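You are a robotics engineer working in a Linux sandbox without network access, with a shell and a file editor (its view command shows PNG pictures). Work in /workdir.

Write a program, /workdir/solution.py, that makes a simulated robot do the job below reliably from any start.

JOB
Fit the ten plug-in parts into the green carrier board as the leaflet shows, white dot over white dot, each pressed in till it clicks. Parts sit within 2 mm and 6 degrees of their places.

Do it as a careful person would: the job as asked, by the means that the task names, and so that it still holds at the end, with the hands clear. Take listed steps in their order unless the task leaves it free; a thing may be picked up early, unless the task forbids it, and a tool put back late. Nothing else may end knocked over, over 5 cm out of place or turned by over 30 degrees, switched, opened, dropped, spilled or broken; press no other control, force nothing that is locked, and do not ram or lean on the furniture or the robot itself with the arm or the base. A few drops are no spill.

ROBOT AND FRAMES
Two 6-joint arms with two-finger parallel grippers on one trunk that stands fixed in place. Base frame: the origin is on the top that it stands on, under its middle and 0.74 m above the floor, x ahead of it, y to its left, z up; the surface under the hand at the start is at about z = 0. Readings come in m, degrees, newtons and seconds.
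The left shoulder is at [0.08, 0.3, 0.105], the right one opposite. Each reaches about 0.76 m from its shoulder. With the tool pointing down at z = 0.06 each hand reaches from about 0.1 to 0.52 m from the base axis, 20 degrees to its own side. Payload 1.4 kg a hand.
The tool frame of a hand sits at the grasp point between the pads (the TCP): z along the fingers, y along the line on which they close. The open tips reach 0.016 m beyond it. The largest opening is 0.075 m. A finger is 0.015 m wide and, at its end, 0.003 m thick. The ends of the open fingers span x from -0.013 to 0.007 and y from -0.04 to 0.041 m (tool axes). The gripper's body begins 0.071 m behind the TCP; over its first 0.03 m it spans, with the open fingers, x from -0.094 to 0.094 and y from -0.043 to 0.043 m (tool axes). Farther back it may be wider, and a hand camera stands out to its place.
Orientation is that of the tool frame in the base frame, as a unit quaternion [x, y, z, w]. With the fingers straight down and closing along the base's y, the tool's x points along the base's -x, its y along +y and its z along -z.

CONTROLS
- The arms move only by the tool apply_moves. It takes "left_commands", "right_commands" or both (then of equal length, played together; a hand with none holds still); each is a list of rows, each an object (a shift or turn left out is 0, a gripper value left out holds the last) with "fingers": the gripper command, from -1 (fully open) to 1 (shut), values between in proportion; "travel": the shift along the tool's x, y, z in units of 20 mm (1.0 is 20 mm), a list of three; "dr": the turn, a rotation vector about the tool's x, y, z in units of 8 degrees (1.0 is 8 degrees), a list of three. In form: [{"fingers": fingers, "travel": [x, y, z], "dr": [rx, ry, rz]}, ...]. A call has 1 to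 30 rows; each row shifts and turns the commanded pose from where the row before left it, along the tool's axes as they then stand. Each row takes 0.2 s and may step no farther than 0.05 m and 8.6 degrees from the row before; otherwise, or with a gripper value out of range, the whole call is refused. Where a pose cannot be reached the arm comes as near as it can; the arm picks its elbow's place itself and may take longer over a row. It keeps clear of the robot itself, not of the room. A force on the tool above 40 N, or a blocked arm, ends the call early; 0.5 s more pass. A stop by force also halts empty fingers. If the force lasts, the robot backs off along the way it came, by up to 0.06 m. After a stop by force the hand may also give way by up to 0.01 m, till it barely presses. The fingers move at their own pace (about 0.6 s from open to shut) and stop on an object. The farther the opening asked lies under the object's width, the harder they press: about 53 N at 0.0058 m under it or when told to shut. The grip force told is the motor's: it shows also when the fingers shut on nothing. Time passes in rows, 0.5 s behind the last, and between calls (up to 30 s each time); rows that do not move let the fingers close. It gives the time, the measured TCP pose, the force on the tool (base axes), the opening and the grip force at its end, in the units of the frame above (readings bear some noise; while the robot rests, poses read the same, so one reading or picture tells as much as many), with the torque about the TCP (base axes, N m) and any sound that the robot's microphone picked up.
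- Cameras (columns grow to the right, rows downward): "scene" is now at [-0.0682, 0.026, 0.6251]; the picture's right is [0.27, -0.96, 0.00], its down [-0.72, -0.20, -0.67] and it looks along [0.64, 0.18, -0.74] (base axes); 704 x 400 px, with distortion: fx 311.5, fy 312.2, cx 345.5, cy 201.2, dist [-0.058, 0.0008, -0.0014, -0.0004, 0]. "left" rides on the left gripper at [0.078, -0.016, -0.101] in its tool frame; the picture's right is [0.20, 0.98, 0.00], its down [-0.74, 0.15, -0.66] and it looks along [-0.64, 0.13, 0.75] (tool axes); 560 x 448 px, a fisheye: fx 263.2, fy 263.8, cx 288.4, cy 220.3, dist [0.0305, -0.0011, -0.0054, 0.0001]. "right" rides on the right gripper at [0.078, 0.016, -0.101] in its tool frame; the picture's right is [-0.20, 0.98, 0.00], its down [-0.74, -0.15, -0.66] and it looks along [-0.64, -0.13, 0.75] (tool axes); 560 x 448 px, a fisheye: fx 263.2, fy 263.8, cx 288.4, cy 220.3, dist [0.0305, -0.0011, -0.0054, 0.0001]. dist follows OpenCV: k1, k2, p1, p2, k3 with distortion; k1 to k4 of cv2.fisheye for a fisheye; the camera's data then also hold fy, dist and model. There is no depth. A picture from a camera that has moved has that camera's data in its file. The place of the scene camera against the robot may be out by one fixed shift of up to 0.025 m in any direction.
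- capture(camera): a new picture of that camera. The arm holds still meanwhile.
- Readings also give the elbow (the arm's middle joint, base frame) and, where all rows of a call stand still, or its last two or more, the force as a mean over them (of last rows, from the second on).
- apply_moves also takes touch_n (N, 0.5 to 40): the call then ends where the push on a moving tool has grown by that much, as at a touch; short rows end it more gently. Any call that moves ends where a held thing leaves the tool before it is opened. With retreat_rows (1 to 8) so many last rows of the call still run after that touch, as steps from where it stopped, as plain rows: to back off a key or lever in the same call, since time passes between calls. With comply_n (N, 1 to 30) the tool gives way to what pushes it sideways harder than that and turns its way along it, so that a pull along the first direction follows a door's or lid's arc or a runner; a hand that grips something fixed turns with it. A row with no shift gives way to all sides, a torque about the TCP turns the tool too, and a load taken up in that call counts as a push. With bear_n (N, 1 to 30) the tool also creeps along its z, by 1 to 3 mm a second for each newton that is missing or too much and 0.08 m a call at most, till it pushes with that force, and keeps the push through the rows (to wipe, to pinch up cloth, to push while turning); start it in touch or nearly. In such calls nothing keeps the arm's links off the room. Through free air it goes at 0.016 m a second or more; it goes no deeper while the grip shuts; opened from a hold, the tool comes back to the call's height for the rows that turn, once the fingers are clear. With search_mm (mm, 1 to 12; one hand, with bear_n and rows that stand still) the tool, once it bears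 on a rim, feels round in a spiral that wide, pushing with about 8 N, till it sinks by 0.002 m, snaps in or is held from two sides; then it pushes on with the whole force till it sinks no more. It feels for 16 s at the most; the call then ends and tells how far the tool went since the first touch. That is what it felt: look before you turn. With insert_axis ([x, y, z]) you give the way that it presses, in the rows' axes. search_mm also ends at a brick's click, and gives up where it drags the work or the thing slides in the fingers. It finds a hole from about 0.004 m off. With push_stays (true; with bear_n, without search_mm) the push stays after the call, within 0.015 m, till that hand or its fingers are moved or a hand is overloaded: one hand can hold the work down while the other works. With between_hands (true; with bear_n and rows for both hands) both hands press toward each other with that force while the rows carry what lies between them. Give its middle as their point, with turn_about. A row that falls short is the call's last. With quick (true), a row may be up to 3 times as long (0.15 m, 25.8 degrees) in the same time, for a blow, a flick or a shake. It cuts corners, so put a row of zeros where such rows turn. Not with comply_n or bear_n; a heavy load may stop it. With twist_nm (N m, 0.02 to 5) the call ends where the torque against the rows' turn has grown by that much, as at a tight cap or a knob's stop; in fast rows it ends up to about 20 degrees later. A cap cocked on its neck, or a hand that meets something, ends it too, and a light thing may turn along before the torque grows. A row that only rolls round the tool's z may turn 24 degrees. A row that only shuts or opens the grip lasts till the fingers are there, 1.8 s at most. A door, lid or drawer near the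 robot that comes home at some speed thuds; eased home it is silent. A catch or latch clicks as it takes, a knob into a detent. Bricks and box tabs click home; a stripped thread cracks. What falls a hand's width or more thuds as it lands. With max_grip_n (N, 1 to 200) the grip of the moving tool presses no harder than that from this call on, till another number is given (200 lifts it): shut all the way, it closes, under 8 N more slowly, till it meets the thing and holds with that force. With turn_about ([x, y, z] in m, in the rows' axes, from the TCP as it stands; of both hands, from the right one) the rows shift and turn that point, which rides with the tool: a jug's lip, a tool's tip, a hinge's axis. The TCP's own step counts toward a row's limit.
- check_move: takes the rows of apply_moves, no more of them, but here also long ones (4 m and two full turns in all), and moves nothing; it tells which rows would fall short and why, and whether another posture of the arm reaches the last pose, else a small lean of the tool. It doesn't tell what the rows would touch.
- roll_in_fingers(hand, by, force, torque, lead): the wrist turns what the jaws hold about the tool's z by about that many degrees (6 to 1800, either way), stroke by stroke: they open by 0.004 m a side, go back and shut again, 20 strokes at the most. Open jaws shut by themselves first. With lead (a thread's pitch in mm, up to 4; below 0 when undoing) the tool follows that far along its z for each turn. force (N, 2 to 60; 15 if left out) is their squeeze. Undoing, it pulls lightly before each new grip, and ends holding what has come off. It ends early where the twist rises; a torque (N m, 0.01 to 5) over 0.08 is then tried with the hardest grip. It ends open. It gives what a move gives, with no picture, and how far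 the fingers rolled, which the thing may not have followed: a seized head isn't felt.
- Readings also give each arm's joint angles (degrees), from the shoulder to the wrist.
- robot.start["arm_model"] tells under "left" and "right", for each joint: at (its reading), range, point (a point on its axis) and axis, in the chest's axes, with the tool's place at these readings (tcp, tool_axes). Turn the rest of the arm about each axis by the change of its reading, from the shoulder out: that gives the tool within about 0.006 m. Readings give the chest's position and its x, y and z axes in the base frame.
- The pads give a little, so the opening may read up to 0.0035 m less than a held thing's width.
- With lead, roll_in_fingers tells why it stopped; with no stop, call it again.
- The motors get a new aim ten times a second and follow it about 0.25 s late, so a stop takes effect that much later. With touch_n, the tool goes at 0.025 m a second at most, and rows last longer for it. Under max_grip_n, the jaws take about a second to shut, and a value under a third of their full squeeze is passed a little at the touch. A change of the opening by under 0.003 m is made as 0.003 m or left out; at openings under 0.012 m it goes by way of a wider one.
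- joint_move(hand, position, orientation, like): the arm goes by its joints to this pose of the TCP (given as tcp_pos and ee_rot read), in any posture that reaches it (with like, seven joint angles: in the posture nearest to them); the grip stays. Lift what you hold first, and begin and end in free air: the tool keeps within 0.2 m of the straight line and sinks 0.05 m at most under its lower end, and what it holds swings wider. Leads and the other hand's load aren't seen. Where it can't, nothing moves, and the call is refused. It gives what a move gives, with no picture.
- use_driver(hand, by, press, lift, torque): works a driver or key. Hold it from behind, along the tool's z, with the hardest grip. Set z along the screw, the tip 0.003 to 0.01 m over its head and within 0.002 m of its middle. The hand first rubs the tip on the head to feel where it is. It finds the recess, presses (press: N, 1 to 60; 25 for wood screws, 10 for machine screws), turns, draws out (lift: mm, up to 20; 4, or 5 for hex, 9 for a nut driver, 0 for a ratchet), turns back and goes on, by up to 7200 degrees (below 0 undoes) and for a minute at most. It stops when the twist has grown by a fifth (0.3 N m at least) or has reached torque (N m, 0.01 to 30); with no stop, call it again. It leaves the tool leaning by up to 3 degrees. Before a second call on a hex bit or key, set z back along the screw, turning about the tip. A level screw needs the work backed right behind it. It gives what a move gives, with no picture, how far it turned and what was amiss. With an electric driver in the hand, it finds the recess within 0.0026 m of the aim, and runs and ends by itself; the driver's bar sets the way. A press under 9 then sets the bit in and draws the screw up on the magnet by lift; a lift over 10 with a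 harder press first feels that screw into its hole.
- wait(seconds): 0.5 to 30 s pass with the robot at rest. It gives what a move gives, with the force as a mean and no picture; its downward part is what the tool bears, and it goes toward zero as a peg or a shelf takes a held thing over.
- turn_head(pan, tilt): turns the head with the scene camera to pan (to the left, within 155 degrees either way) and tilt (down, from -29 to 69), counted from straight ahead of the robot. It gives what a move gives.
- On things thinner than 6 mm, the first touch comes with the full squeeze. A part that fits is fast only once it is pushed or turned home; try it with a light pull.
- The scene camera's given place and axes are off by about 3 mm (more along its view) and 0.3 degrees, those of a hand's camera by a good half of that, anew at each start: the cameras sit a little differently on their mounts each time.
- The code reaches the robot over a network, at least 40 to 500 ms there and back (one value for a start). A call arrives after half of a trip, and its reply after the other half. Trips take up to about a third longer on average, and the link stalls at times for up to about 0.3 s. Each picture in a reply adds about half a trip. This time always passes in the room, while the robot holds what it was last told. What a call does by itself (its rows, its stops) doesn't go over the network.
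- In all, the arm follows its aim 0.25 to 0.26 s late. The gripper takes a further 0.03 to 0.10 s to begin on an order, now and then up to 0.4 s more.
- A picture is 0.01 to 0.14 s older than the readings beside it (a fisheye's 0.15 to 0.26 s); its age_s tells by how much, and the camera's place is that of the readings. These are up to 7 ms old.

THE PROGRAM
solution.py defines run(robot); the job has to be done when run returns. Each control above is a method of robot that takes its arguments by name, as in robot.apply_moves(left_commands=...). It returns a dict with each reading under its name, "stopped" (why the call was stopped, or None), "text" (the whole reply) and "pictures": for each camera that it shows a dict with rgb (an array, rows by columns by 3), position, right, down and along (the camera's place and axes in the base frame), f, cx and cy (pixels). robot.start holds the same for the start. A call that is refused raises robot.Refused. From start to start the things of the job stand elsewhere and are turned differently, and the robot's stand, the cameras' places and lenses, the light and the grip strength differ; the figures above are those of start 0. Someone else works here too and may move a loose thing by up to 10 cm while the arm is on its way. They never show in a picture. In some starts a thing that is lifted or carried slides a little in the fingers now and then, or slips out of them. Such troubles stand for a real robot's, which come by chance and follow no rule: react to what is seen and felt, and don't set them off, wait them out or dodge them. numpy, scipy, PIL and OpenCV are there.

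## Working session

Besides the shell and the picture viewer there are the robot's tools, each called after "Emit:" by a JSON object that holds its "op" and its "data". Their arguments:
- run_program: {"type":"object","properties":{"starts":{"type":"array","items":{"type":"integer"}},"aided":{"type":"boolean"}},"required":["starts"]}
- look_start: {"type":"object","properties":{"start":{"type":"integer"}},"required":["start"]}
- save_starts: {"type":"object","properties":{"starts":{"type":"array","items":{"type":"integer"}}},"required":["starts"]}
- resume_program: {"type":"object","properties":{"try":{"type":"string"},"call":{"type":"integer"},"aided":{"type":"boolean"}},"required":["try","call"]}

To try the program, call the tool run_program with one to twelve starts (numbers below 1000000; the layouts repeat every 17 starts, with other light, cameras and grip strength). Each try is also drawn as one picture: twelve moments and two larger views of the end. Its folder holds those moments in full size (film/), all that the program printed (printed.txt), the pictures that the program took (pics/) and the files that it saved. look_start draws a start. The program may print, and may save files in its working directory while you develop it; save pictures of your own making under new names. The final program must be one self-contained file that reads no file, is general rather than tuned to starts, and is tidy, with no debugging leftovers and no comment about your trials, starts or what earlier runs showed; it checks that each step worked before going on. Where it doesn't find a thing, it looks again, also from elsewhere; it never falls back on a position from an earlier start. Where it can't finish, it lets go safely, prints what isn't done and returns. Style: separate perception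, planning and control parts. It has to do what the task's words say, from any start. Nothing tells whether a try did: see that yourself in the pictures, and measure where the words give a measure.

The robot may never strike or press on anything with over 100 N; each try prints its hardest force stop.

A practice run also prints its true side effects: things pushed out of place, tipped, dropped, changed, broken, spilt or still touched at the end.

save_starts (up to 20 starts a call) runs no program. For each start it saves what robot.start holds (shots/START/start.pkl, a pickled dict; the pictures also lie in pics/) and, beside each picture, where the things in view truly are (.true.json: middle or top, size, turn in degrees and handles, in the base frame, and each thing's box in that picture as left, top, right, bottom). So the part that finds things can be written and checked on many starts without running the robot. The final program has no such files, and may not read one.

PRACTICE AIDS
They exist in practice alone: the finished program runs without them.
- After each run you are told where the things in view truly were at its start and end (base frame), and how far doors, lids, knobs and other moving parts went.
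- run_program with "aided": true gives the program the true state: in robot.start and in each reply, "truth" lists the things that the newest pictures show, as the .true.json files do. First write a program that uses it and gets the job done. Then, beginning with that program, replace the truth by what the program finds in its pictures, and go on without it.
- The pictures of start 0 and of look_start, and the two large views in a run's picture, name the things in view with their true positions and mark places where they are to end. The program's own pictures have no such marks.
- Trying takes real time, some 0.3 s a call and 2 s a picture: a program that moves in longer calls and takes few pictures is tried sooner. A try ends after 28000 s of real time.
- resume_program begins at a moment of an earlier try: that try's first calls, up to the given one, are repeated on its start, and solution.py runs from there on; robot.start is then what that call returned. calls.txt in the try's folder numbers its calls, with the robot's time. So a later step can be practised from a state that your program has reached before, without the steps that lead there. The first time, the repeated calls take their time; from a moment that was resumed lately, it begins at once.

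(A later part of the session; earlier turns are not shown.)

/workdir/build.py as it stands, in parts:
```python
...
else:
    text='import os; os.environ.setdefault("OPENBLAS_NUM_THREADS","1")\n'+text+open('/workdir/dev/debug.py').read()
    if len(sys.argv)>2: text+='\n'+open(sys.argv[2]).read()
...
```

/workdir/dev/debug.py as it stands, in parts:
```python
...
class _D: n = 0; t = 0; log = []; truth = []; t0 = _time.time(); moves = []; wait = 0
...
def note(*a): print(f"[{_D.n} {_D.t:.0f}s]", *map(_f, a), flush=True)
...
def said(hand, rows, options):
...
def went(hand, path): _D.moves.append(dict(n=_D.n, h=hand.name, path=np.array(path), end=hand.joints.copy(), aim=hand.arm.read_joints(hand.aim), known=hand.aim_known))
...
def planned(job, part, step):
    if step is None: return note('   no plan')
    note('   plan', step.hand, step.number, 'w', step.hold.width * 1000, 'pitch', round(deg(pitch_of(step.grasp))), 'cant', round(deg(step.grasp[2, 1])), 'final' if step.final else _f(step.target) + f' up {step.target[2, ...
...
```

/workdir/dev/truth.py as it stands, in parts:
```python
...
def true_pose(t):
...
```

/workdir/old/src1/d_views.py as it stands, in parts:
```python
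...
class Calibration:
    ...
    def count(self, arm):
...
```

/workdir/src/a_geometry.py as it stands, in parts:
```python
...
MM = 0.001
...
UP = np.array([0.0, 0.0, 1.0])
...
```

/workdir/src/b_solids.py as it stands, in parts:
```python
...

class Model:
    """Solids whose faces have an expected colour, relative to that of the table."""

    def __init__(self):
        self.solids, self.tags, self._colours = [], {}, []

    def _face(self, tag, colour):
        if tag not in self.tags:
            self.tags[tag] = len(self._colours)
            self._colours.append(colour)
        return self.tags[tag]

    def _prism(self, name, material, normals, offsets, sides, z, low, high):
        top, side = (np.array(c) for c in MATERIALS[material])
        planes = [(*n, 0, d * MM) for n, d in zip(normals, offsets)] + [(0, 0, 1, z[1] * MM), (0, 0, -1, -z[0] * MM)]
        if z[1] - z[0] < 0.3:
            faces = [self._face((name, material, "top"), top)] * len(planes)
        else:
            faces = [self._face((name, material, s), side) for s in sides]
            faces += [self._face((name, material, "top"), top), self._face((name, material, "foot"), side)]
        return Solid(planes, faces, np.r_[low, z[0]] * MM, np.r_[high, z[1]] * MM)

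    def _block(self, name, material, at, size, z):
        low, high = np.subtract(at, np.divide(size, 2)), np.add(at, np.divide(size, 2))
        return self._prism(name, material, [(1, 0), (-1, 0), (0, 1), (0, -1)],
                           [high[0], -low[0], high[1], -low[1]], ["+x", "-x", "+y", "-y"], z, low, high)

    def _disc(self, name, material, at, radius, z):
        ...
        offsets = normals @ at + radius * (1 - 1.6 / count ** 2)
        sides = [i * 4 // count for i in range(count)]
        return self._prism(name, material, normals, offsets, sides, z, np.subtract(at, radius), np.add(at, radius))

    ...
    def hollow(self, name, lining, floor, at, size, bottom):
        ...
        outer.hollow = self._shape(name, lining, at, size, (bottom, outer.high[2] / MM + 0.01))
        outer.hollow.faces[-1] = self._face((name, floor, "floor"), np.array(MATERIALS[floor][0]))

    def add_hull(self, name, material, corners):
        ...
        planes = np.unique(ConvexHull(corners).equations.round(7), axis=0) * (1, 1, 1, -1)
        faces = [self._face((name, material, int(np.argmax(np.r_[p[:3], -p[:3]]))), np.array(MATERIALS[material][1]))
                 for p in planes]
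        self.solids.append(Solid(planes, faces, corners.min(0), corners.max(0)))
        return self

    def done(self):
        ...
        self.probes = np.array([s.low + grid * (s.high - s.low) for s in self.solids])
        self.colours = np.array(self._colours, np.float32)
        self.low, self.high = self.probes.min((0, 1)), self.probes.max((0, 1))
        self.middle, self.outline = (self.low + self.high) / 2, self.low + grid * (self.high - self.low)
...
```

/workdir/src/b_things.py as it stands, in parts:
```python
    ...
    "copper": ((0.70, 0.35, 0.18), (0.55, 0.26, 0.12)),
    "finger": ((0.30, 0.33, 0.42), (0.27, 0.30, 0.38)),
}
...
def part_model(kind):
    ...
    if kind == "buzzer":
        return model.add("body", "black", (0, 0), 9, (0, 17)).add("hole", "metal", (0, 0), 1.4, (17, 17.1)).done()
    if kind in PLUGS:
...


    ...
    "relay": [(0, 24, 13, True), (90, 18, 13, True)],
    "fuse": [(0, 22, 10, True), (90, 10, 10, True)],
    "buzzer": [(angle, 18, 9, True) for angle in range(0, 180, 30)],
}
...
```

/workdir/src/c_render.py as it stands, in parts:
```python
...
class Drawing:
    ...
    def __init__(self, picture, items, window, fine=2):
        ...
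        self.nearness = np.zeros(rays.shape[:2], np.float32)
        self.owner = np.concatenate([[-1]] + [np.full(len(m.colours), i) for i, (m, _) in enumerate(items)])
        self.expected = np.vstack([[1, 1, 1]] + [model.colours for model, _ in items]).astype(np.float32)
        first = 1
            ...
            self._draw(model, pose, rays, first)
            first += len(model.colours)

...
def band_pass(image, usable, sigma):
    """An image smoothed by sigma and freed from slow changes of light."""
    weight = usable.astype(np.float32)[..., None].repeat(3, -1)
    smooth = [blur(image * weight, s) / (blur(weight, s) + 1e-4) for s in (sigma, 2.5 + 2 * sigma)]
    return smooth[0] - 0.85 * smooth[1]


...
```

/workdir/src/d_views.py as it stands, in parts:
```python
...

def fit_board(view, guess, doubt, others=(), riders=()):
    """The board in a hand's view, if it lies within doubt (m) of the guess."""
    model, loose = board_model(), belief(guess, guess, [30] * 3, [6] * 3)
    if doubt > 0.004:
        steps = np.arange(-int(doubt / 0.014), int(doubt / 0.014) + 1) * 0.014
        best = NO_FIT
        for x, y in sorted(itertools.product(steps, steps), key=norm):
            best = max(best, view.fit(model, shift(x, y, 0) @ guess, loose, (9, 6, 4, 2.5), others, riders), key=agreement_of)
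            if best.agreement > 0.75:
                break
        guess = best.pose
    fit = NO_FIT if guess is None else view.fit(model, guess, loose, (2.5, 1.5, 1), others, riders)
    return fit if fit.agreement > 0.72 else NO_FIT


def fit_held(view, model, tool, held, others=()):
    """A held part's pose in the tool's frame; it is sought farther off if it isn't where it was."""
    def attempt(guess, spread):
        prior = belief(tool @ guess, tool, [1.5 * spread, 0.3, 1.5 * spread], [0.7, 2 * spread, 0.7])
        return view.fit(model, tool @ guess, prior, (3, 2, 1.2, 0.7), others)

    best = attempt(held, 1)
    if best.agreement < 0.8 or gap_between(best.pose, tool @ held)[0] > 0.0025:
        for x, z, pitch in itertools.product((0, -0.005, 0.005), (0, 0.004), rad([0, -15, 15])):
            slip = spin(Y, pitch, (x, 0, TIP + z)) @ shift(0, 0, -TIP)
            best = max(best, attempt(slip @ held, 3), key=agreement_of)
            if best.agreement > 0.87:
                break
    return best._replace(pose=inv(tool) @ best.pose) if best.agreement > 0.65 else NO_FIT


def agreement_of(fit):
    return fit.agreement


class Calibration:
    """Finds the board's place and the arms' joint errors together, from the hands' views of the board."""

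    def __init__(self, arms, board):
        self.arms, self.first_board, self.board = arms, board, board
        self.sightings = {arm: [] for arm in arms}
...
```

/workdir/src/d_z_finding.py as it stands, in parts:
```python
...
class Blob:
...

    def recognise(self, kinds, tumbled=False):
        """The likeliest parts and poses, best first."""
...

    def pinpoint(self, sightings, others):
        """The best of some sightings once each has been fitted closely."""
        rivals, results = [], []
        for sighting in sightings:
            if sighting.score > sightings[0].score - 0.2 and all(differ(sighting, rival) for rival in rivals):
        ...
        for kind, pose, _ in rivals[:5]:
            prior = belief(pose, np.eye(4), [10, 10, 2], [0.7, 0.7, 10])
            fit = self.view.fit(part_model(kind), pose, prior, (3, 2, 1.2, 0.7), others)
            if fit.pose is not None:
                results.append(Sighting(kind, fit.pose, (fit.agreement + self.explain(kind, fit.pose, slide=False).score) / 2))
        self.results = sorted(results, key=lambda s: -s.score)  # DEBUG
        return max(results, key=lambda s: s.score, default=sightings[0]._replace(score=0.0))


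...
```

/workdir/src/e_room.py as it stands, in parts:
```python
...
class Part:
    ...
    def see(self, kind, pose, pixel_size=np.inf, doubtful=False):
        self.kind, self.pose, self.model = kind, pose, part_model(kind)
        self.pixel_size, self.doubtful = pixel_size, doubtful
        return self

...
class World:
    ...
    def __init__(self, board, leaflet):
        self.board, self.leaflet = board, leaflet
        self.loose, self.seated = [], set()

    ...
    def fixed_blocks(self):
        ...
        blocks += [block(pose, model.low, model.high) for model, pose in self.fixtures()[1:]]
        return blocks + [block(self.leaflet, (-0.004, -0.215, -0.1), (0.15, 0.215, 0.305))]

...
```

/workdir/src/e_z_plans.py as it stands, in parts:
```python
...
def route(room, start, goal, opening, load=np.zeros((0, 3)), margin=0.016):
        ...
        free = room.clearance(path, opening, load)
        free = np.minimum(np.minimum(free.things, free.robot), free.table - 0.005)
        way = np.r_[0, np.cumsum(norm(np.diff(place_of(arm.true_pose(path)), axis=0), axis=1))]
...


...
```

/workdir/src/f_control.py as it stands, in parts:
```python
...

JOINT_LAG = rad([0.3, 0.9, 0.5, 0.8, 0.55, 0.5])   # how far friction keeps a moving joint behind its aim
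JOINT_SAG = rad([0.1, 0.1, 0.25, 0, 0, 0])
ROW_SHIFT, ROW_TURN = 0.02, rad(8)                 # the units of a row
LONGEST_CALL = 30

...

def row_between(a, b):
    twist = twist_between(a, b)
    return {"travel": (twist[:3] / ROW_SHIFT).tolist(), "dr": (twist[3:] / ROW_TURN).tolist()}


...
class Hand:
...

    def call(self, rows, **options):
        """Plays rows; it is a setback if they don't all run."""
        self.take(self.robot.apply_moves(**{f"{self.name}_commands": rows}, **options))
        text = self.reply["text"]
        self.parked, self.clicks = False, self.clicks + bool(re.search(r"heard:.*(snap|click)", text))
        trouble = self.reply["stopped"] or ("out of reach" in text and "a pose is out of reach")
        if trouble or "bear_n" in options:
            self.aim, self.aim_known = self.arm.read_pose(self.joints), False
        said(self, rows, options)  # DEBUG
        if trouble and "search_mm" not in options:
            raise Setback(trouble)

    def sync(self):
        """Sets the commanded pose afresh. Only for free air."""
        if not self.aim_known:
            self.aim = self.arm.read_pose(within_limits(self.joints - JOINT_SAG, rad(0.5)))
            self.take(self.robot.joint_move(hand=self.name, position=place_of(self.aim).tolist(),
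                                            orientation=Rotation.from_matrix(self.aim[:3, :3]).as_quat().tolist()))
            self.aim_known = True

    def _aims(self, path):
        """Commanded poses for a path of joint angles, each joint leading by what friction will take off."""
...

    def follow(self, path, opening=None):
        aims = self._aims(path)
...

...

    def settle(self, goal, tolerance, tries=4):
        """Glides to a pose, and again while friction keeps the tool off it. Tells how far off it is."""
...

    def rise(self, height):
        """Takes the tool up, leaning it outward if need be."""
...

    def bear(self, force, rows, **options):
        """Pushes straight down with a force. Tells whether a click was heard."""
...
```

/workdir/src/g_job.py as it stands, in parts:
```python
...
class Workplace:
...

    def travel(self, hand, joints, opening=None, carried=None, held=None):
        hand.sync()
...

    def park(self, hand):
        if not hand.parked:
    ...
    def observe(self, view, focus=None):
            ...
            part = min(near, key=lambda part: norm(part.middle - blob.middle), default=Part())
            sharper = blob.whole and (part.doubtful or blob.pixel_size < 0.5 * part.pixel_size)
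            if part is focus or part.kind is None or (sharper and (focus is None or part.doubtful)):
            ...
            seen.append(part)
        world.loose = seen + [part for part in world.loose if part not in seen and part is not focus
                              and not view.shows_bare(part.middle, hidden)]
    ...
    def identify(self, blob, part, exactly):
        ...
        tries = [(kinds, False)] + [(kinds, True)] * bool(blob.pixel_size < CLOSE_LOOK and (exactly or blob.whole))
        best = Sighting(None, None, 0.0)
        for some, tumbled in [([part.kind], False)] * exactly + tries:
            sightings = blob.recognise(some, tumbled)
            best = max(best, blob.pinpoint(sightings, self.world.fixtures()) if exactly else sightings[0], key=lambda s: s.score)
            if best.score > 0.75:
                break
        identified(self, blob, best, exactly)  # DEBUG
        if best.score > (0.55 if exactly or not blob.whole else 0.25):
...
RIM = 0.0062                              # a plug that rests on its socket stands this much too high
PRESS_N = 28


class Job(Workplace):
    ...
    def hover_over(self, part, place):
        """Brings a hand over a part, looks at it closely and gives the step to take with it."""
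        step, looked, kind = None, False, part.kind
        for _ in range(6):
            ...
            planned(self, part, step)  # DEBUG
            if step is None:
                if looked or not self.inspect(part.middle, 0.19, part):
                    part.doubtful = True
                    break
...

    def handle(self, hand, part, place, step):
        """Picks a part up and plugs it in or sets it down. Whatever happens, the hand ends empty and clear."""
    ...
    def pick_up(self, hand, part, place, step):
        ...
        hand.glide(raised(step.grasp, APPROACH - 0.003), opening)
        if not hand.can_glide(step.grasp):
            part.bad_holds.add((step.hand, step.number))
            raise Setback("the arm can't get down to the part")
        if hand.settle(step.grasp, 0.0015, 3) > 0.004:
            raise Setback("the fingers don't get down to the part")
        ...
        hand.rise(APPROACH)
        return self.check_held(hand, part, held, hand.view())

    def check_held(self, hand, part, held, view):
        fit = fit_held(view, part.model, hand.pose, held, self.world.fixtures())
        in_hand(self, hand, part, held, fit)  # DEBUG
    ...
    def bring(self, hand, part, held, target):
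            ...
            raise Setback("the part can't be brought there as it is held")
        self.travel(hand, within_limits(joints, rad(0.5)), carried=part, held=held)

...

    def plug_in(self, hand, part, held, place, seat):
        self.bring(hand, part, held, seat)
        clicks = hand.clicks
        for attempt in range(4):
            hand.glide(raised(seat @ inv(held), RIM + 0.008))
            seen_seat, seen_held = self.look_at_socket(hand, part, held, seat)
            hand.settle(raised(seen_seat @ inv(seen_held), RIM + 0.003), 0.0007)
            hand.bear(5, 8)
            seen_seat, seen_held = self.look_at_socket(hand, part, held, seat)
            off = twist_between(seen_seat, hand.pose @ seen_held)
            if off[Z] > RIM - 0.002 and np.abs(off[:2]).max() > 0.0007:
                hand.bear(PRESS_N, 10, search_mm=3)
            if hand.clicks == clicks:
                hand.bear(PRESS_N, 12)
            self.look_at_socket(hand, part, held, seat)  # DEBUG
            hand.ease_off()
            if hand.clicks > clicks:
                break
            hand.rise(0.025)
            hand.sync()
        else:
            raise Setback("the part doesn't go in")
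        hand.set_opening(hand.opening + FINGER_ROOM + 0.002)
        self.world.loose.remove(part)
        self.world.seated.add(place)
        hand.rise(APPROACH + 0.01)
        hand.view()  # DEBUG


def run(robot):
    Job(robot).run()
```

```bash
cd /workdir; cp -r src old/src_v1; python - <<'EOF'
import re
def sub(f, a, b, n=1):
    s=open(f).read(); assert s.count(a)>=1, (f,a); open(f,'w').write(s.replace(a,b) if n==0 else s.replace(a,b,n))
f='src/b_solids.py'
s=open(f).read()
a=s.index('class Model:'); b=s.index('    def _block(')
s=s[:a]+'''class Model:
    """Solids whose faces have an expected colour, relative to that of the table."""

    def __init__(self):
        self.solids, self.tags, self._looks = [], {}, []

    def _face(self, name, material, side, normal):
        """The number of a face. Faces of one name, material and side share their colour."""
        if (name, material, side) not in self.tags:
            self.tags[name, material, side] = len(self._looks)
            self._looks.append((*MATERIALS[material], normal))
        return self.tags[name, material, side]

    def colours(self, up):
        """The faces' colours under a light from above, which is given in the model's axes."""
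        top, side, normal = self.looks
        return side + (top - side) * np.maximum(normal @ up, 0)[:, None]

    def _prism(self, name, material, normals, offsets, z, low, high):
        planes = [(*n, 0, d * MM) for n, d in zip(normals, offsets)] + [(0, 0, 1, z[1] * MM), (0, 0, -1, -z[0] * MM)]
        printed = z[1] - z[0] < 0.3
        faces = [self._face(name, material, *facing(UP if printed else plane[:3])) for plane in planes]
        return Solid(planes, faces, np.r_[low, z[0]] * MM, np.r_[high, z[1]] * MM)

'''+s[b:]
s=s.replace('''[high[0], -low[0], high[1], -low[1]], ["+x", "-x", "+y", "-y"], z, low, high)''','''[high[0], -low[0], high[1], -low[1]], z, low, high)''')
s=s.replace('''        sides = [i * 4 // count for i in range(count)]
''','').replace('normals, offsets, sides, z, np.subtract','normals, offsets, z, np.subtract')
s=s.replace('''self._face((name, floor, "floor"), np.array(MATERIALS[floor][0]))''','''self._face(name, floor, "floor", UP)''')
s=s.replace('''        faces = [self._face((name, material, int(np.argmax(np.r_[p[:3], -p[:3]]))), np.array(MATERIALS[material][1]))
                 for p in planes]
''','''        faces = [self._face(name, material, *facing(plane[:3])) for plane in planes]
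''')
s=s.replace('''        self.colours = np.array(self._colours, np.float32)
''','''        self.looks = np.array(self._looks).transpose(1, 0, 2)
''')
s=s.replace('''class Model:''','''def facing(normal):
    """Which of the six sides a normal points to, and that side's direction."""
    side = int(np.argmax(np.r_[normal, np.negative(normal)]))
    return side, np.vstack([np.eye(3), -np.eye(3)])[side]


class Model:''')
open(f,'w').write(s)
f='src/c_render.py'
sub(f,'''[np.full(len(m.colours), i) for i, (m, _) in enumerate(items)])
        self.expected = np.vstack([[1, 1, 1]] + [model.colours for model, _ in items]).astype(np.float32)''',
'''[np.full(len(m.tags), i) for i, (m, _) in enumerate(items)])
        self.expected = np.vstack([[1, 1, 1]] + [model.colours((picture.given @ pose)[Z, :3]) for model, pose in items],
                                  dtype=np.float32)''')
sub(f,'first += len(model.colours)','first += len(model.tags)')
sub(f,'''    """An image smoothed by sigma and freed from slow changes of light."""
    weight = usable.astype(np.float32)[..., None].repeat(3, -1)
    smooth = [blur(image * weight, s) / (blur(weight, s) + 1e-4) for s in (sigma, 2.5 + 2 * sigma)]
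    return smooth[0] - 0.85 * smooth[1]
''','''    """An image smoothed by sigma, and freed from slow changes of light and of contrast."""
    weight = usable.astype(np.float32)

    def smooth(values, width):
        return blur(values * weight[..., None], width).reshape(values.shape) / (blur(weight, width)[..., None] + 1e-4)

    image = np.maximum(image, 0.01) ** 0.6
    detail = smooth(image, sigma) - 0.85 * smooth(image, 2.5 + 2 * sigma)
    return 0.1 * detail / np.sqrt(smooth((detail ** 2).sum(-1, keepdims=True), 2 + 2 * sigma) + 0.02 ** 2)
''')
sub('src/e_room.py','(-0.004, -0.215, -0.1)','(-0.004, -0.215, 0)')
sub('src/b_things.py','"finger": ((0.30, 0.33, 0.42), (0.27, 0.30, 0.38)),','"finger": ((0.27, 0.30, 0.38), (0.27, 0.30, 0.38)),')
EOF
cat dev/t12.py; cat dev/plan_test.py
```

```text
from truth import *
ims=[]; KINDS=list(SYMMETRY)
for st in eval(sys.argv[1]):
    s=pickle.load(open(f'../shots/{st}/start.pkl','rb')); pic=Picture(s['pictures']['scene']); v=View(pic,pic.given,pic.valid)
    rods=ROBOT_RODS+sum((arm_rods(Arm(h),np.delete(rad(s[h+'_joint angles']),2)) for h in SIDES),[])
    v=View(pic,pic.given,~outline_mask(v,ROBOT_BLOCKS[:0],rods[3:]))
    t=time.time(); b=find_board(v); t1=time.time(); lf=find_leaflet([v]); t2=time.time()
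    th=things_of(st); tl=true_leaflet([t for t in th if t['name']=='leaflet'][0])
    if b.pose is None: print(st,'NO BOARD'); continue
    w=World(b.pose,lf); hidden=outline_mask(v,w.blocks()[:2]+w.blocks()[-1:]*(lf is not None)+ROBOT_BLOCKS,ROBOT_RODS) if lf is not None else None
    blobs=find_blobs(v,grow(hidden,1)); out=[]; d=[]
    P=[(NAMES[t['name']],true_pose(t),np.array(t['centre'])) for t in th if t['name'] in NAMES]
    im=u8(v.contrast*0.5); im[hidden|~v.usable]//=2
    for bl in blobs:
        r=bl.recognise(KINDS); k,M,c=min(P,key=lambda p:norm(p[2]-bl.middle)); e=carry(r[0].pose,part_model(r[0].kind).middle)-c
        alt=next((x for x in r if x.kind!=r[0].kind),r[0])
        if norm(e)>0.04: out.append(f'FALSE {r[0].kind} {r[0].score:.2f} {bl.middle[:2]} w{bl.whole:d}'); continue
        d.append(e); dy=deg(np.arccos(np.clip(r[0].pose[:3,0]@M[:3,0],-1,1)))
        out.append(f"{k[:4]}{'' if k==r[0].kind else '!='+r[0].kind} {r[0].score:.2f}/{alt.score:.2f} {dy:.0f}"+('' if bl.whole else ' part'))
        cv2.circle(im,tuple(int(x) for x in v.pixels(bl.middle)),12,(255,0,255),1)
    print(st,'board',place_of(b.pose),round(deg(heading(b.pose)),1),round(b.agreement,2),'leaflet',((place_of(lf)-place_of(tl))*1000).round(),round(deg(heading(lf)-heading(tl)),1),'shift',(np.median(d,0)*1000).round(),len(d),'t',round(t1-t,1),round(t2-t1,1),round(time.time()-t2,1))
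    print('     ',' | '.join(out),flush=True); ims.append(label(im,st))
sheet(ims[:8],2,'../pics/f.png')
from truth import *
arms={h:Arm(h) for h in SIDES}
park={h:a.posture(rad(-80),0.22,0.15) for h,a in arms.items()}
for st in eval(sys.argv[1]):
    w=true_world(st); line=[]; t0=time.time(); print('start',st,'board',place_of(w.board),round(deg(heading(w.board))),len(w.loose),'parts')
    now=dict(park)
    for place in [0,1,2,3,4,5,6,9,7,8]:
        kind=PLACES[place].kind; c=[p for p in w.loose if p.kind==kind]
        if not c: line.append(kind+':missing'); continue
        part=c[0]; txt=kind[:4]+':'
        for n in range(6):
            rooms={h:Room(a,w.blocks(part,place),arm_rods(arms[o],park[o])) for (h,a),o in zip(arms.items(),list(arms)[::-1])}
            j=Journey(w,part,place,rooms); s=j.next_step()
            if s is None: txt+=f'NONE at {part.middle} plug {j.plugging.min():.1f}'; break
            a=arms[s.hand]; t=s.grasp; txt+='C' if abs(t[2,1])>0.05 else ''; t2=eased(s.target@s.hold.tool)
            txt+=f'{s.hand[0]}{deg(pitch_of(t)):.0f}>{deg(pitch_of(t2)):.0f}'.replace('-0>','0>').replace('>-0','>0').replace('0>0','')+(f'({j.cost:.1f})' if n==0 else '')+' '
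            q1=a.joints_for(raised(t,APPROACH)); q2=a.joints_for(raised(t2,APPROACH))
            o='left' if s.hand=='right' else 'right'
            if now[o] is not park[o]:
                if route(Room(arms[o],w.blocks(),arm_rods(a,park[s.hand])),now[o],park[o],0.04) is None: txt+='NOPARK '
                now[o]=park[o]
            if route(Room(a,w.blocks(),arm_rods(arms[o],park[o])),now[s.hand],q1,s.hold.width+FINGER_ROOM) is None: txt+='NOROUTE1 '
            if route(Room(a,w.blocks(part),arm_rods(arms[o],park[o])),q1,q2,s.hold.width,carry(inv(s.hold.tool),part.model.outline)) is None: txt+='NOROUTE2 '
            now[s.hand]=q2
            if s.final: w.loose.remove(part); w.seated[place]=inv(w.seat(place))@s.target; break
            part.pose=s.target
        line.append(txt)
    print('   ',' | '.join(line),round(time.time()-t0,1),flush=True)
```

```bash
cd /workdir; python - <<'EOF'
def sub(f, a, b, n=1):
    s=open(f).read(); assert s.count(a)>=1, (f,a); open(f,'w').write(s.replace(a,b) if n==0 else s.replace(a,b,n))
def between(f, a, b, new):
    s=open(f).read(); i=s.index(a); j=s.index(b,i) if b else len(s); open(f,'w').write(s[:i]+new+s[j:])

# ---------------- views
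f='src/d_views.py'
between(f,'def fit_board(','def agreement_of(','''def fit_board(view, guess, doubt, others=(), riders=()):
    """The board in a hand's view, if it lies within doubt (m) of the guess."""
    model, loose = board_model(), belief(guess, guess, [30] * 3, [6] * 3)
    if doubt > 0.008:
        steps = np.arange(-int(doubt / 0.014), int(doubt / 0.014) + 1) * 0.014
        best = NO_FIT
        for x, y in sorted(itertools.product(steps, steps), key=norm):
            best = max(best, view.fit(model, shift(x, y, 0) @ guess, loose, (9, 6, 4, 2.5), others, riders), key=agreement_of)
            if best.agreement > 0.72:
                break
        guess = best.pose
    fit = NO_FIT if guess is None else view.fit(model, guess, loose, (4, 2.5, 1.9, 1.5, 1, 1), others, riders)
    return fit if fit.agreement > 0.62 else NO_FIT


def facing_camera(view, point):
    """A frame with its z along the line of sight to a point."""
    along = unit(point - place_of(view.camera))
    right = unit(np.cross(view.camera[:3, Y], along))
    return frame(np.array([right, np.cross(along, right), along]).T)


def fit_held(view, model, tool, held, others=(), depth_mm=0.05):
    """A held part's pose in the tool's frame. It keeps its turn and its distance unless it has plainly slid."""
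    def attempt(guess, shifts_mm, pitch_deg):
        pose = tool @ guess
        prior = (belief(pose, facing_camera(view, place_of(pose)), shifts_mm, [np.inf] * 3)
                 + belief(pose, tool, [np.inf, 0.5, np.inf], [0.05, pitch_deg, 0.05]))
        return view.fit(model, pose, prior, (3, 2, 1.2, 0.7), others)

    best = steady = attempt(held, (2, 2, depth_mm), 0.05)
    for x, z, pitch in itertools.product((0, -0.005, 0.005), (0, 0.004), rad([0, -15, 15])):
        slid = attempt(spin(Y, pitch, (x, 0, TIP + z)) @ shift(0, 0, -TIP) @ held, (4, 4, 2), 6)
        if slid.agreement > max(best.agreement, steady.agreement + 0.05):
            best = slid
        if best.agreement > 0.7:
            break
    return best._replace(pose=inv(tool) @ best.pose) if best.agreement > 0.55 else NO_FIT


''')

# ---------------- finding
f='src/d_z_finding.py'
sub(f,'''    def pinpoint(self, sightings, others):
        """The best of some sightings once each has been fitted closely."""
        rivals, results = [], []
''','''    def pinpoint(self, sightings, others, expected=()):
        """The best of some sightings once each has been fitted closely. The expected ones are always among them."""
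        rivals, results = list(expected), []
''')
sub(f,'[10, 10, 2], [0.7, 0.7, 10])','[10, 10, 1.5], [0.1, 0.1, 10])')
sub(f,'''                results.append(Sighting(kind, fit.pose, (fit.agreement + self.explain(kind, fit.pose, slide=False).score) / 2))
''','''                score = (fit.agreement + self.explain(kind, fit.pose, slide=False).score) / 2
                results.append(Sighting(kind, fit.pose, score - 10 * max(abs(fit.pose[Z, 3] - pose[Z, 3]) - 0.003, 0)))
''')
sub(f,'''    def recognise(self''','''    def recall(self, kind, pose):
        """A part that rests as it was seen to, where the patch is."""
        model = part_model(kind)
        offset = (self.middle - carry(pose, model.middle))[:2]
        return self.explain(kind, shift(*offset, -carry(pose, model.outline)[:, Z].min()) @ pose)

    def recognise(self''')

# ---------------- room
f='src/e_room.py'
sub(f,'''        self.kind, self.pose, self.model = kind, pose, part_model(kind)
''','''        if kind == "buzzer" and pose[Z, Z] > 0.99:
            pose = pose @ spin(Z, -heading(pose))
        self.kind, self.pose, self.model = kind, pose, part_model(kind)
''')
sub(f,'self.loose, self.seated = [], set()','self.loose, self.seated, self.false_spots = [], set(), []')

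# ---------------- plans
f='src/e_z_plans.py'
sub(f,'free.table - 0.005)','free.table - 0.012)')
s=open(f).read()+'''

class SocketSearch:
    """Where to lower a plug next, going by the spots at which it has stayed on the socket's rim."""

    STEP, CAPTURE = 0.0002, 0.0008

    def __init__(self):
        self.grid = np.moveaxis(np.mgrid[-15:16, -15:16], 0, -1) * self.STEP
        self.misses = []

    def next_offset(self, held):
        chance = (1 + (norm(self.grid, axis=-1) / self.CAPTURE) ** 2) ** -2
        for tool in self.misses:
            chance *= 1 - 0.8 * np.exp(-(norm(self.grid - place_of(tool @ held)[:2], axis=-1) / self.CAPTURE) ** 4)
        return self.grid.reshape(-1, 2)[blur(chance, 0.0006 / self.STEP).argmax()]

    def rim_height(self, held):
        """How high the plug seems to have stood on the rim."""
        return max(place_of(tool @ held)[Z] for tool in self.misses)
'''
open(f,'w').write(s)

# ---------------- control
f='src/f_control.py'
sub(f,'''JOINT_LAG = rad([0.3, 0.9, 0.5, 0.8, 0.55, 0.5])   # how far friction keeps a moving joint behind its aim
JOINT_SAG = rad([0.1, 0.1, 0.25, 0, 0, 0])
ROW_SHIFT, ROW_TURN = 0.02, rad(8)                 # the units of a row
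''','''JOINT_LAG = rad([0.25, 0.7, 0.4, 0.6, 0.55, 0.45])   # how far friction keeps a moving joint behind its aim
JOINT_SAG = rad([0.03, 0, 0.2, 0, 0, 0])
SWING, SHOULDER, ELBOW, ROLL = 0, 1, 2, 5
ROW_SHIFT, ROW_TURN = 0.02, rad(8)                   # the units of a row
''')
sub(f,'''def row_between(a, b):
    twist = twist_between(a, b)
    return {"travel": (twist[:3] / ROW_SHIFT).tolist(), "dr": (twist[3:] / ROW_TURN).tolist()}
''','''def rows_through(poses):
    twists = twist_between(np.array(poses[:-1]), np.array(poses[1:]))
    return [{"travel": (twist[:3] / ROW_SHIFT).tolist(), "dr": (twist[3:] / ROW_TURN).tolist()} for twist in twists]
''')
between(f,'    def call(self','    def _aims(','''    def call(self, rows, **options):
        """Plays rows; it is a setback if they don't all run."""
        self.take(self.robot.apply_moves(**{f"{self.name}_commands": rows}, **options))
        text = self.reply["text"]
        self.parked, self.clicks = False, self.clicks + bool(re.search(r"heard:.*(snap|click)", text))
        trouble = self.reply["stopped"] or ("out of reach" in text and "a pose is out of reach")
        if trouble or "bear_n" in options:
            self.aim, self.aim_known = self.arm.read_pose(self.joints), False
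        said(self, rows, options)  # DEBUG
        if trouble:
            raise Setback(trouble)

    def sync(self):
        """Sets the commanded pose afresh; it strays from the reckoned one over many rows. Only for free air."""
        self.aim = self.arm.read_pose(within_limits(self.joints - JOINT_SAG, rad(0.5)))
        self.take(self.robot.joint_move(hand=self.name, position=place_of(self.aim).tolist(),
                                        orientation=Rotation.from_matrix(self.aim[:3, :3]).as_quat().tolist()))
        self.aim_known = True

''')
between(f,'    def follow(self','    def settle(','''    def _play(self, aims, opening=None):
        for first in range(0, len(aims) - 1, LONGEST_CALL):
            rows = rows_through(aims[first:first + LONGEST_CALL + 1])
            if opening is not None:
                rows[0]["fingers"] = 1 - 2 * opening / FULL_OPENING
            self.aim = aims[first + len(rows)]
            self.call(rows)

    def follow(self, path, opening=None):
        self._play(self._aims(path), opening)
        went(self, path)  # DEBUG

    def can_follow(self, path):
        """Asks the robot whether it would get all the way."""
        aims = self._aims(path)
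        rows = rows_through([aims[i] for i in np.unique(np.linspace(0, len(aims) - 1, LONGEST_CALL).round().astype(int))])
        text = self.robot.check_move(**{f"{self.name}_commands": rows})["text"]
        if "fall short" in text: note("   check:", text[:300])  # DEBUG
        return "fall short" not in text

    def line(self, start, goal):
        path = self.arm.joints_for(np.array(steps_between(start, goal, 0.012)))
        if np.isnan(path).any():
            raise Setback("a pose is out of reach")
        return path

    def glide(self, goal, opening=None):
        """Takes the tool straight to a true pose."""
        self.follow(self.line(self.pose, goal), opening)

''')
sub(f,'''    def rise(self''','''    # ---- the last millimetres: each joint is moved by itself, while friction holds the others still

    def _turn_joints(self, turns):
        aim = self.arm.read_pose(self.joints - JOINT_SAG + turns)
        self._play([self.aim, *steps_between(self.aim, aim, 0.004)])

    def _turns_to(self, goal, point):
        """The joints' turns that take a point of the tool to its place at a goal, and how fast each moves it."""
        now = carry(self.pose, point)
        rates = (carry(self.arm.true_pose(self.joints + 1e-5 * np.eye(6)), [point])[:, 0] - now).T / 1e-5
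        turns, roll = np.zeros(6), self.arm.side * twist_between(self.pose, goal)[5]
        turns[ROLL] = roll * (abs(roll) > rad(0.5))
        turns[:3] = np.linalg.solve(rates[:, :3], carry(goal, point) - now - rates @ turns)
        return turns, rates

    def poise(self, goal, point, height):
        """Brings a point of the tool to where the shoulder alone will lower it by some height onto its goal."""
        urge, last = np.zeros(6), np.zeros(6)
        for _ in range(8):
            turns, rates = self._turns_to(goal, point)
            turns[SHOULDER] += height / rates[Z, SHOULDER]
            sideways = norm(rates - np.outer(rates[:, SHOULDER] / rates[Z, SHOULDER], rates[Z]), axis=0)
            wrong = np.abs(turns) * sideways > 0.0004
            wrong[SHOULDER], wrong[ROLL] = abs(turns[SHOULDER] * rates[Z, SHOULDER]) > 0.6 * height, turns[ROLL] != 0
            poised(self, turns * sideways, turns[SHOULDER] * rates[Z, SHOULDER], wrong)  # DEBUG
            if not wrong.any():
                return
            way = np.sign(turns) * wrong
            urge, last = np.where(way == last, urge + 0.25, 0.55), way
            self._turn_joints(wrong * turns + way * urge * JOINT_LAG)

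    def lower(self, goal, point, beyond):
        """Turns the shoulder alone, as if to take a point of the tool some way beyond its goal."""
        turns, rates = self._turns_to(goal, point)
        self._turn_joints(np.eye(6)[SHOULDER] * (turns - beyond / rates[Z, SHOULDER] + JOINT_LAG))

    # ---- simple acts

    def rise(self''')
between(f,'    def bear(self',None,'''    def bear(self, force, rows):
        """Pushes straight down with a force."""
        self.call([{}] * rows, bear_n=force, insert_axis=(-self.pose[Z, :3]).tolist())
''')

# ---------------- job
f='src/g_job.py'
between(f,'    def travel(self','    def park(','''    def way(self, hand, joints, opening=None, carried=None, held=None):
        """A clear path to some joint angles."""
        if not hand.aim_known:
            hand.sync()
        load = carry(held, carried.model.outline) if carried else np.zeros((0, 3))
        path = route(self.room(hand, carried), hand.joints, joints, max(hand.opening, opening or 0), load)
        if path is None:
            raise Setback("there is no clear way")
        return path

    def travel(self, hand, joints, opening=None):
        hand.follow(self.way(hand, joints, opening), opening)

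''')
sub(f,'''            sharper = blob.whole''','''            if not blob.whole and part.kind is None and any(norm(spot - blob.middle) < 0.02 for spot in world.false_spots):
                continue
            sharper = blob.whole''')
sub(f,'''        world.loose = seen + [''','''        if focus is not None and focus not in seen:
            world.false_spots.append(focus.middle)
        world.loose = seen + [''')
sub(f,'''        best = Sighting(None, None, 0.0)
        for some, tumbled in [([part.kind], False)] * exactly + tries:
            sightings = blob.recognise(some, tumbled)
            best = max(best, blob.pinpoint(sightings, self.world.fixtures()) if exactly else sightings[0], key=lambda s: s.score)
''','''        best = Sighting(None, None, 0.0)
        expected = [blob.recall(part.kind, part.pose)] if exactly and part.pixel_size < CLOSE_LOOK else []
        for some, tumbled in [([part.kind], False)] * exactly + tries:
            sightings = blob.recognise(some, tumbled)
            found = blob.pinpoint(sightings, self.world.fixtures(), expected) if exactly else sightings[0]
            best = max(best, found, key=lambda s: s.score)
''')
between(f,'        step, looked, kind = None','    def handle(','''        step, looks, kind = None, 0, part.kind
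        while looks < 5:
            if part not in self.world.loose or part.kind != kind:
                raise Setback("the part isn't where it was seen")
            rooms = {name: self.room(hand, part, place) for name, hand in self.hands.items()}
            step = Journey(self.world, part, place, rooms).next_step(step)
            planned(self, part, step)  # DEBUG
            if step is None:
                if looks or not self.inspect(part.middle, 0.19, part):
                    break
                looks += 1
                continue
            hand, hover = self.use(step.hand), raised(step.grasp, APPROACH)
            distance, angle = gap_between(hand.pose, hover)
            there = looks and distance < 0.015 and angle < rad(20)
            opening = min(step.hold.width + 0.022, FULL_OPENING)
            try:
                path = [] if there else self.way(hand, within_limits(hand.arm.joints_for(hover), rad(0.5)), opening)
                if not hand.can_follow([*path, *hand.line(raised(step.grasp, APPROACH / 2), step.grasp)]):
                    raise Setback("the arm can't get down to the part")
            except Setback as setback:
                note("   bad hold", setback)  # DEBUG
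                part.bad_holds.add((step.hand, step.number))
                continue
            if there:
                return step
            hand.follow(path, opening)
            self.observe(hand.view(), part)
            looks += 1
        part.doubtful = True
        raise Setback("there is no way to take the part")

''')
sub(f,'''        if not hand.can_glide(step.grasp):
            part.bad_holds.add((step.hand, step.number))
            raise Setback("the arm can't get down to the part")
''','')
sub(f,'''        return self.check_held(hand, part, held, hand.view())

    def check_held(self, hand, part, held, view):
        fit = fit_held(view, part.model, hand.pose, held, self.world.fixtures())''','''        return self.check_held(hand, part, held, depth_mm=1)

    def check_held(self, hand, part, held, depth_mm=0.05):
        fit = fit_held(hand.view(), part.model, hand.pose, held, self.world.fixtures(), depth_mm)''')
sub(f,'self.travel(hand, within_limits(joints, rad(0.5)), carried=part, held=held)','hand.follow(self.way(hand, within_limits(joints, rad(0.5)), carried=part, held=held))')
sub(f,'self.check_held(hand, part, held, hand.view())','self.check_held(hand, part, held)')
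between(f,'    def plug_in(','def run(robot)','''    def plug_in(self, hand, part, held, place, seat):
        """Lowers the plug onto its socket till it sinks in, and presses it home."""
        self.bring(hand, part, held, seat)
        search, clicks = SocketSearch(), hand.clicks
        for _ in range(MOST_LANDINGS):
            hand.glide(raised(seat @ inv(held), RIM + 0.012))
            hand.sync()
            seen_seat, held = self.look_at_socket(hand, part, held, seat)
            aimed = search.next_offset(held)  # DEBUG
            goal = seen_seat @ shift(*search.next_offset(held), RIM) @ inv(held)
            hand.glide(raised(goal, HOVER + 0.001))
            hand.poise(goal, place_of(held), HOVER)
            hand.lower(goal, place_of(held), RIM)
            landed(self, hand, seen_seat, held, aimed)  # DEBUG
            seen_seat, held = self.look_at_socket(hand, part, held, seat)
            tool = inv(seen_seat) @ hand.pose
            if hand.clicks == clicks and place_of(tool @ held)[Z] < RIM - 0.0024:
                hand.bear(PRESS_N, 12)
                hand.bear(1, 3)
            if hand.clicks > clicks:
                self.look_at_socket(hand, part, held, seat)  # DEBUG
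                break
            search.misses.append(tool)
            sight = place_of(held) - place_of(hand.arm.mount)
            held = shift(*sight * (RIM - search.rim_height(held)) / (tool[Z, :3] @ sight)) @ held
        else:
            raise Setback("the part doesn't go in")
        hand.set_opening(hand.opening + FINGER_ROOM + 0.002)
        self.world.loose.remove(part)
        self.world.seated.add(place)
        hand.rise(APPROACH + 0.01)
        hand.view()  # DEBUG


''')
sub(f,'PRESS_N = 28\n','HOVER = 0.003                             # over the rim, while the plug is lined up\nMOST_LANDINGS = 14\nPRESS_N = 28\n')
sub('src/b_things.py','(angle, 18, 9, True)','(angle, 17.5, 11, True)')
sub('src/b_things.py','"black", (0, 0), 9, (0, 17)','"black", (0, 0), 8.75, (0, 17)')
sub('src/b_things.py','[(0, 22, 10, True), (90, 10, 10, True)]','[(0, 22, 11.5, True), (90, 10, 11.5, True)]')

f='dev/debug.py'
sub(f,'def run(robot):','''def poised(hand, lateral, dz, wrong): _D.poise.append((lateral[[0, 2]] * 1000).round(1).tolist() + [round(dz * 1000)])
_D.poise = []
def landed(job, hand, seat, held, aimed):
    note('   LANDED aimed', aimed * 1000, 'by readings', twist_between(seat, hand.pose @ held), 'F', hand.reply[hand.name + '_wrist_force'], len(_D.poise), _D.poise[0], _D.poise[-1]); _D.poise = []
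def run(robot):''')
sub(f,'''    if step is None: return note('   no plan')''','''    if step is None:
        _D.log.append(dict(n=_D.n, h='plan', board=job.world.board, leaflet=job.world.leaflet, seated=set(job.world.seated), loose=[(p.kind, p.pose, p.doubtful, p is part, set(p.bad_holds)) for p in job.world.loose], arms={n: (h.arm.joint_errors, h.arm.tool_error, h.arm.mount) for n, h in job.hands.items()}))
        return note('   no plan')''')
EOF
python build.py dev; cd dev; timeout 500 python t12.py "range(0,17,2)" 2>&1 | cut -c1-330
```

```text
2040 lines
0 board [0.309 0.199 0.023] -90.2 0.9 leaflet [0. 6. 0.] 0.0 shift [-5. 11. -0.] 9 t 0.8 0.2 2.6
      driv 0.83/0.57 6 | buzz 0.96/0.90 68 | fuse 0.93/0.56 173 | proc 0.91/0.53 3 | FALSE processor 0.60 [0.119 0.436] w0 | radi 0.79/0.31 1 | rela 0.92/0.72 3 part | sens 0.75/0.62 82 | regu 0.91/0.67 0 | driv 0.84/0.38 1 | FALSE processor 0.81 [ 0.138 -0.316] w0 | FALSE processor 0.58 [0.038 0.022] w0
2 board [0.304 0.276 0.023] -89.9 0.9 leaflet [ -6. -15.   0.] 0.5 shift [-10. -13.  -0.] 7 t 0.8 0.2 1.9
      sens 0.87/0.64 8 | rela 0.94/0.60 3 | proc 0.87/0.55 3 part | buzz 0.98/0.71 50 | FALSE processor 0.84 [0.14  0.294] w0 | driv 0.84/0.62 1 | driv 0.33/0.24 2 | radi 0.79/0.22 3 | FALSE sensor 0.10 [ 0.386 -0.404] w0
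4 board [0.33  0.102 0.025] -89.8 0.86 leaflet [26. 18.  0.] 0.0 shift [19. 13. -0.] 10 t 0.8 0.2 2.8
      driv 0.83/0.59 96 | rela 0.93/0.61 1 | sens 0.83/0.71 1 part | driv 0.85/0.62 6 | fuse 0.94/0.48 177 | regu 0.85/0.68 2 | buzz 0.95/0.64 49 | driv 0.83/0.56 5 | proc 0.89/0.36 3 | FALSE buzzer 0.85 [0.12  0.437] w0 | FALSE sensor 0.18 [ 0.194 -0.345] w0 | radi 0.76/0.34 8 | FALSE processor 0.56 [ 0.145 -0.304] w0
6 board [ 0.332 -0.019  0.024] -90.1 0.86 leaflet [26. -7.  0.] 0.0 shift [20. -9. -0.] 10 t 0.8 0.2 3.0
      radi 0.70/0.53 3 | driv 0.85/0.53 174 | sens 0.77/0.57 6 | rela 0.95/0.70 2 | buzz 0.96/0.67 20 | driv 0.86/0.58 0 | proc 0.89/0.44 0 | fuse 0.94/0.32 177 | regu 0.88/0.62 7 | driv 0.83/0.49 8 | FALSE relay 0.79 [ 0.128 -0.438] w0 | FALSE processor 0.86 [ 0.108 -0.247] w0 | FALSE processor 0.50 [ 0.053 -0.017] w0
8 board [0.309 0.299 0.024] -89.8 0.85 leaflet [ 2. 11.  0.] -1.0 shift [-3. 11. -0.] 6 t 0.8 0.2 1.8
      fuse 0.93/0.52 18 | buzz 0.96/0.68 68 | proc 0.89/0.43 2 | driv 0.84/0.46 2 | radi 0.78/0.39 5 | rela 0.88/0.62 7 | FALSE processor 0.58 [0.039 0.03 ] w0 | FALSE processor 0.78 [ 0.147 -0.32 ] w0
10 board [0.329 0.006 0.016] -89.9 0.89 leaflet [12. 20.  0.] -0.5 shift [12. 16. -0.] 10 t 0.8 0.3 3.6
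      driv 0.87/0.68 172 | sens 0.83/0.34 177 | rela 0.94/0.65 6 | proc 0.94/0.56 1 | radi 0.67/0.55 7 | regu 0.89/0.59 5 | driv 0.81/0.52 81 | FALSE fuse -0.00 [ 0.181 -0.326] w0 | FALSE processor 0.61 [ 0.143 -0.293] w0 | FALSE processor 0.70 [0.366 0.67 ] w0 | driv 0.86/0.41 10 | FALSE processor 0.90 [ 0.069 -0.185] w0 | buzz
12 board [ 0.302 -0.053  0.013] -89.8 0.88 leaflet [-17.  11.   0.] -0.5 shift [-16.   6.  -0.] 10 t 0.1 0.2 2.9
      driv 0.73/0.60 161 | proc 0.87/0.44 6 | regu 0.87/0.62 6 | buzz 0.97/0.67 89 | fuse 0.94/0.45 5 | rela 0.91/0.58 4 | driv 0.85/0.41 3 | radi 0.76/0.38 10 | driv 0.84/0.38 6 | FALSE processor 0.94 [ 0.012 -0.337] w0 | sens 0.67/-0.29 2 | FALSE processor 0.80 [ 0.012 -0.234] w0 | FALSE processor 0.92 [0.011 0.234] w0
14 board [0.3   0.09  0.029] -89.8 0.89 leaflet [-4.  5.  0.] 0.5 shift [-8. -0. -0.] 10 t 0.8 0.2 2.6
      regu 0.91/0.79 4 | driv 0.85/0.70 8 | sens 0.79/0.60 155 | driv 0.85/0.65 12 | proc 0.87/0.44 5 | buzz 0.97/0.70 137 | fuse 0.95/0.47 2 | radi 0.76/0.40 9 | driv 0.80/0.54 1 | rela 0.82/0.49 5 | FALSE processor 0.72 [0.012 0.35 ] w0 | FALSE processor 0.89 [0.012 0.238] w0
16 board [0.318 0.074 0.019] -89.9 0.91 leaflet [  4. -18.   0.] 0.0 shift [  3. -16.  -1.] 8 t 0.8 0.2 2.4
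      driv 0.91/0.82 3 part | driv 0.87/0.60 5 | radi 0.72/0.50 0 | buzz 0.97/0.68 95 | sens 0.67/0.39 1 | driv 0.88/0.57 6 | proc 0.85/0.42 3 | rela 0.90/0.63 3 | FALSE processor 0.93 [0.056 0.186] w0 | FALSE processor 0.52 [ 0.045 -0.024] w0 | FALSE sensor 0.26 [ 0.162 -0.478] w0
```

Emit:
{"op": "run_program", "data": {"starts": [6], "aided": true}}

```text
start 6: the program ran to its end; ended at 1565 s after 795 calls; force stops 1, the hardest at 40 N; side effects: none; picture: runs/019_start6/film.png
truly, at the start (base frame, m): motor driver module middle [0.129, -0.169, 0.011], turned -113.0 degrees; motor driver module middle [0.385, 0.164, 0.011], turned -126.0 degrees; motor driver module middle [0.198, -0.15, 0.011], turned -30.0 degrees; regulator module middle [0.125, 0.209, 0.01], turned 67.0 degrees; processor module middle [0.171, -0.015, 0.007], turned -165.0 degrees; motion sensor module middle [0.264, 0.21, 0.009], turned 171.0 degrees; radio module middle [0.477, -0.104, 0.01], turned 108.0 degrees; power relay middle [0.236, -0.28, 0.009], turned 17.0 degrees; fuse cartridge middle [0.143, 0.124, 0.005], turned 72.0 degrees; round buzzer middle [0.221, -0.22, 0.009], turned 50.0 degrees; leaflet middle [0.617, -0.009, 0.133], turned -90.0 degrees
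truly, at the end (base frame, m): motor driver module middle [0.361, -0.03, 0.028], turned -90.0 degrees; motor driver module middle [0.361, 0.062, 0.028], turned -90.0 degrees; motor driver module middle [0.361, 0.016, 0.028], turned -90.0 degrees; regulator module middle [0.36, -0.076, 0.034], turned -90.0 degrees; processor module middle [0.315, 0.054, 0.031], turned -90.0 degrees; motion sensor module middle [0.315, -0.018, 0.027], turned -90.0 degrees; radio module middle [0.315, -0.074, 0.028], turned -91.0 degrees; power relay middle [0.271, 0.048, 0.03], turned 89.0 degrees; fuse cartridge middle [0.295, 0.238, 0.01], turned 30.0 degrees; round buzzer middle [0.271, -0.068, 0.026], turned -38.0 degrees
ETBACK the part isn't where it was seen
[759 1471s] scene [('fuse', [291.0, 238.0]), ('proc?', [352.0, -657.0]), ('proc?', [61.0, 646.0]), ('buzz?', [-14.0, 57.0])]
[759 1471s] ===== 8 fuse [290.6 238.4  10. ]
[759 1471s]    plan left 6 w 10.00 pitch 0 cant 0 final
[763 1480s]    seen exactly fuse 0.38 [281.8 241.4  -2.5] y31.7 whole [('fus', 0.383, 32), ('fus', 0.376, 31), ('fus', 0.278, 13), ('fus', 0.262, -112)] | vs truth [-13.   3.  -3.] yaw 2 tilt 0/0
[763 1480s] SETBACK the part isn't where it was seen
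[767 1490s] scene [('fuse', [290.0, 238.0]), ('proc?', [352.0, -657.0]), ('proc?', [61.0, 646.0]), ('buzz?', [-14.0, 57.0])]
[767 1490s] ===== 8 fuse [290.5 238.3  10. ]
[767 1490s]    plan left 6 w 10.00 pitch 0 cant 0 final
[771 1499s]    seen exactly fuse 0.41 [281.8 241.4  -2.6] y32.0 whole [('fus', 0.405, 32), ('fus', 0.395, 32), ('fus', 0.298, 19), ('fus', 0.282, -132)] | vs truth [-13.   3.  -3.] yaw 2 tilt 0/0
[771 1499s] SETBACK the part isn't where it was seen
[775 1510s] scene [('fuse', [291.0, 238.0]), ('proc?', [352.0, -657.0]), ('proc?', [61.0, 646.0]), ('buzz?', [-14.0, 57.0])]
[775 1510s] ===== 8 fuse [290.6 238.3  10. ]
[775 1510s]    plan left 6 w 10.00 pitch 0 cant 0 final
[778 1518s]    seen exactly fuse 0.39 [281.8 241.5  -2.4] y31.8 whole [('fus', 0.394, 32), ('fus', 0.387, 32), ('fus', 0.286, 21), ('fus', 0.268, -116)] | vs truth [-13.   3.  -2.] yaw 2 tilt 0/0
[778 1518s] SETBACK the part isn't where it was seen
[782 1528s] scene [('fuse', [291.0, 238.0]), ('proc?', [352.0, -657.0]), ('proc?', [61.0, 646.0]), ('buzz?', [-14.0, 57.0])]
[782 1528s] ===== 8 fuse [290.5 238.4  10. ]
[782 1528s]    plan left 6 w 10.00 pitch 0 cant 0 final
[786 1537s]    seen exactly fuse 0.37 [281.9 241.8  -2.5] y31.7 whole [('fus', 0.37, 32), ('fus', 0.369, 31), ('fus', 0.261, 41), ('fus', 0.243, -137)] | vs truth [-13.   4.  -3.] yaw 2 tilt 0/0
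[786 1537s] SETBACK the part isn't where it was seen
[790 1547s] scene [('fuse', [291.0, 238.0]), ('proc?', [352.0, -657.0]), ('proc?', [61.0, 646.0]), ('buzz?', [-14.0, 57.0])]
[790 1547s] ===== 8 fuse [290.5 238.3  10. ]
[790 1547s]    plan left 6 w 10.00 pitch 0 cant 0 final
[793 1555s]    seen exactly fuse 0.38 [281.7 241.4  -2.5] y32.1 whole [('fus', 0.382, 32), ('fus', 0.374, 32), ('fus', 0.272, 35), ('fus', 0.248, -123)] | vs truth [-13.   3.  -3.] yaw 2 tilt 0/0
[793 1555s] SETBACK the part isn't where it was seen
Not fitted: regulator, buzzer, fuse
real 610 waiting 487 cpu 125 calls 795 sim 1564.6
```

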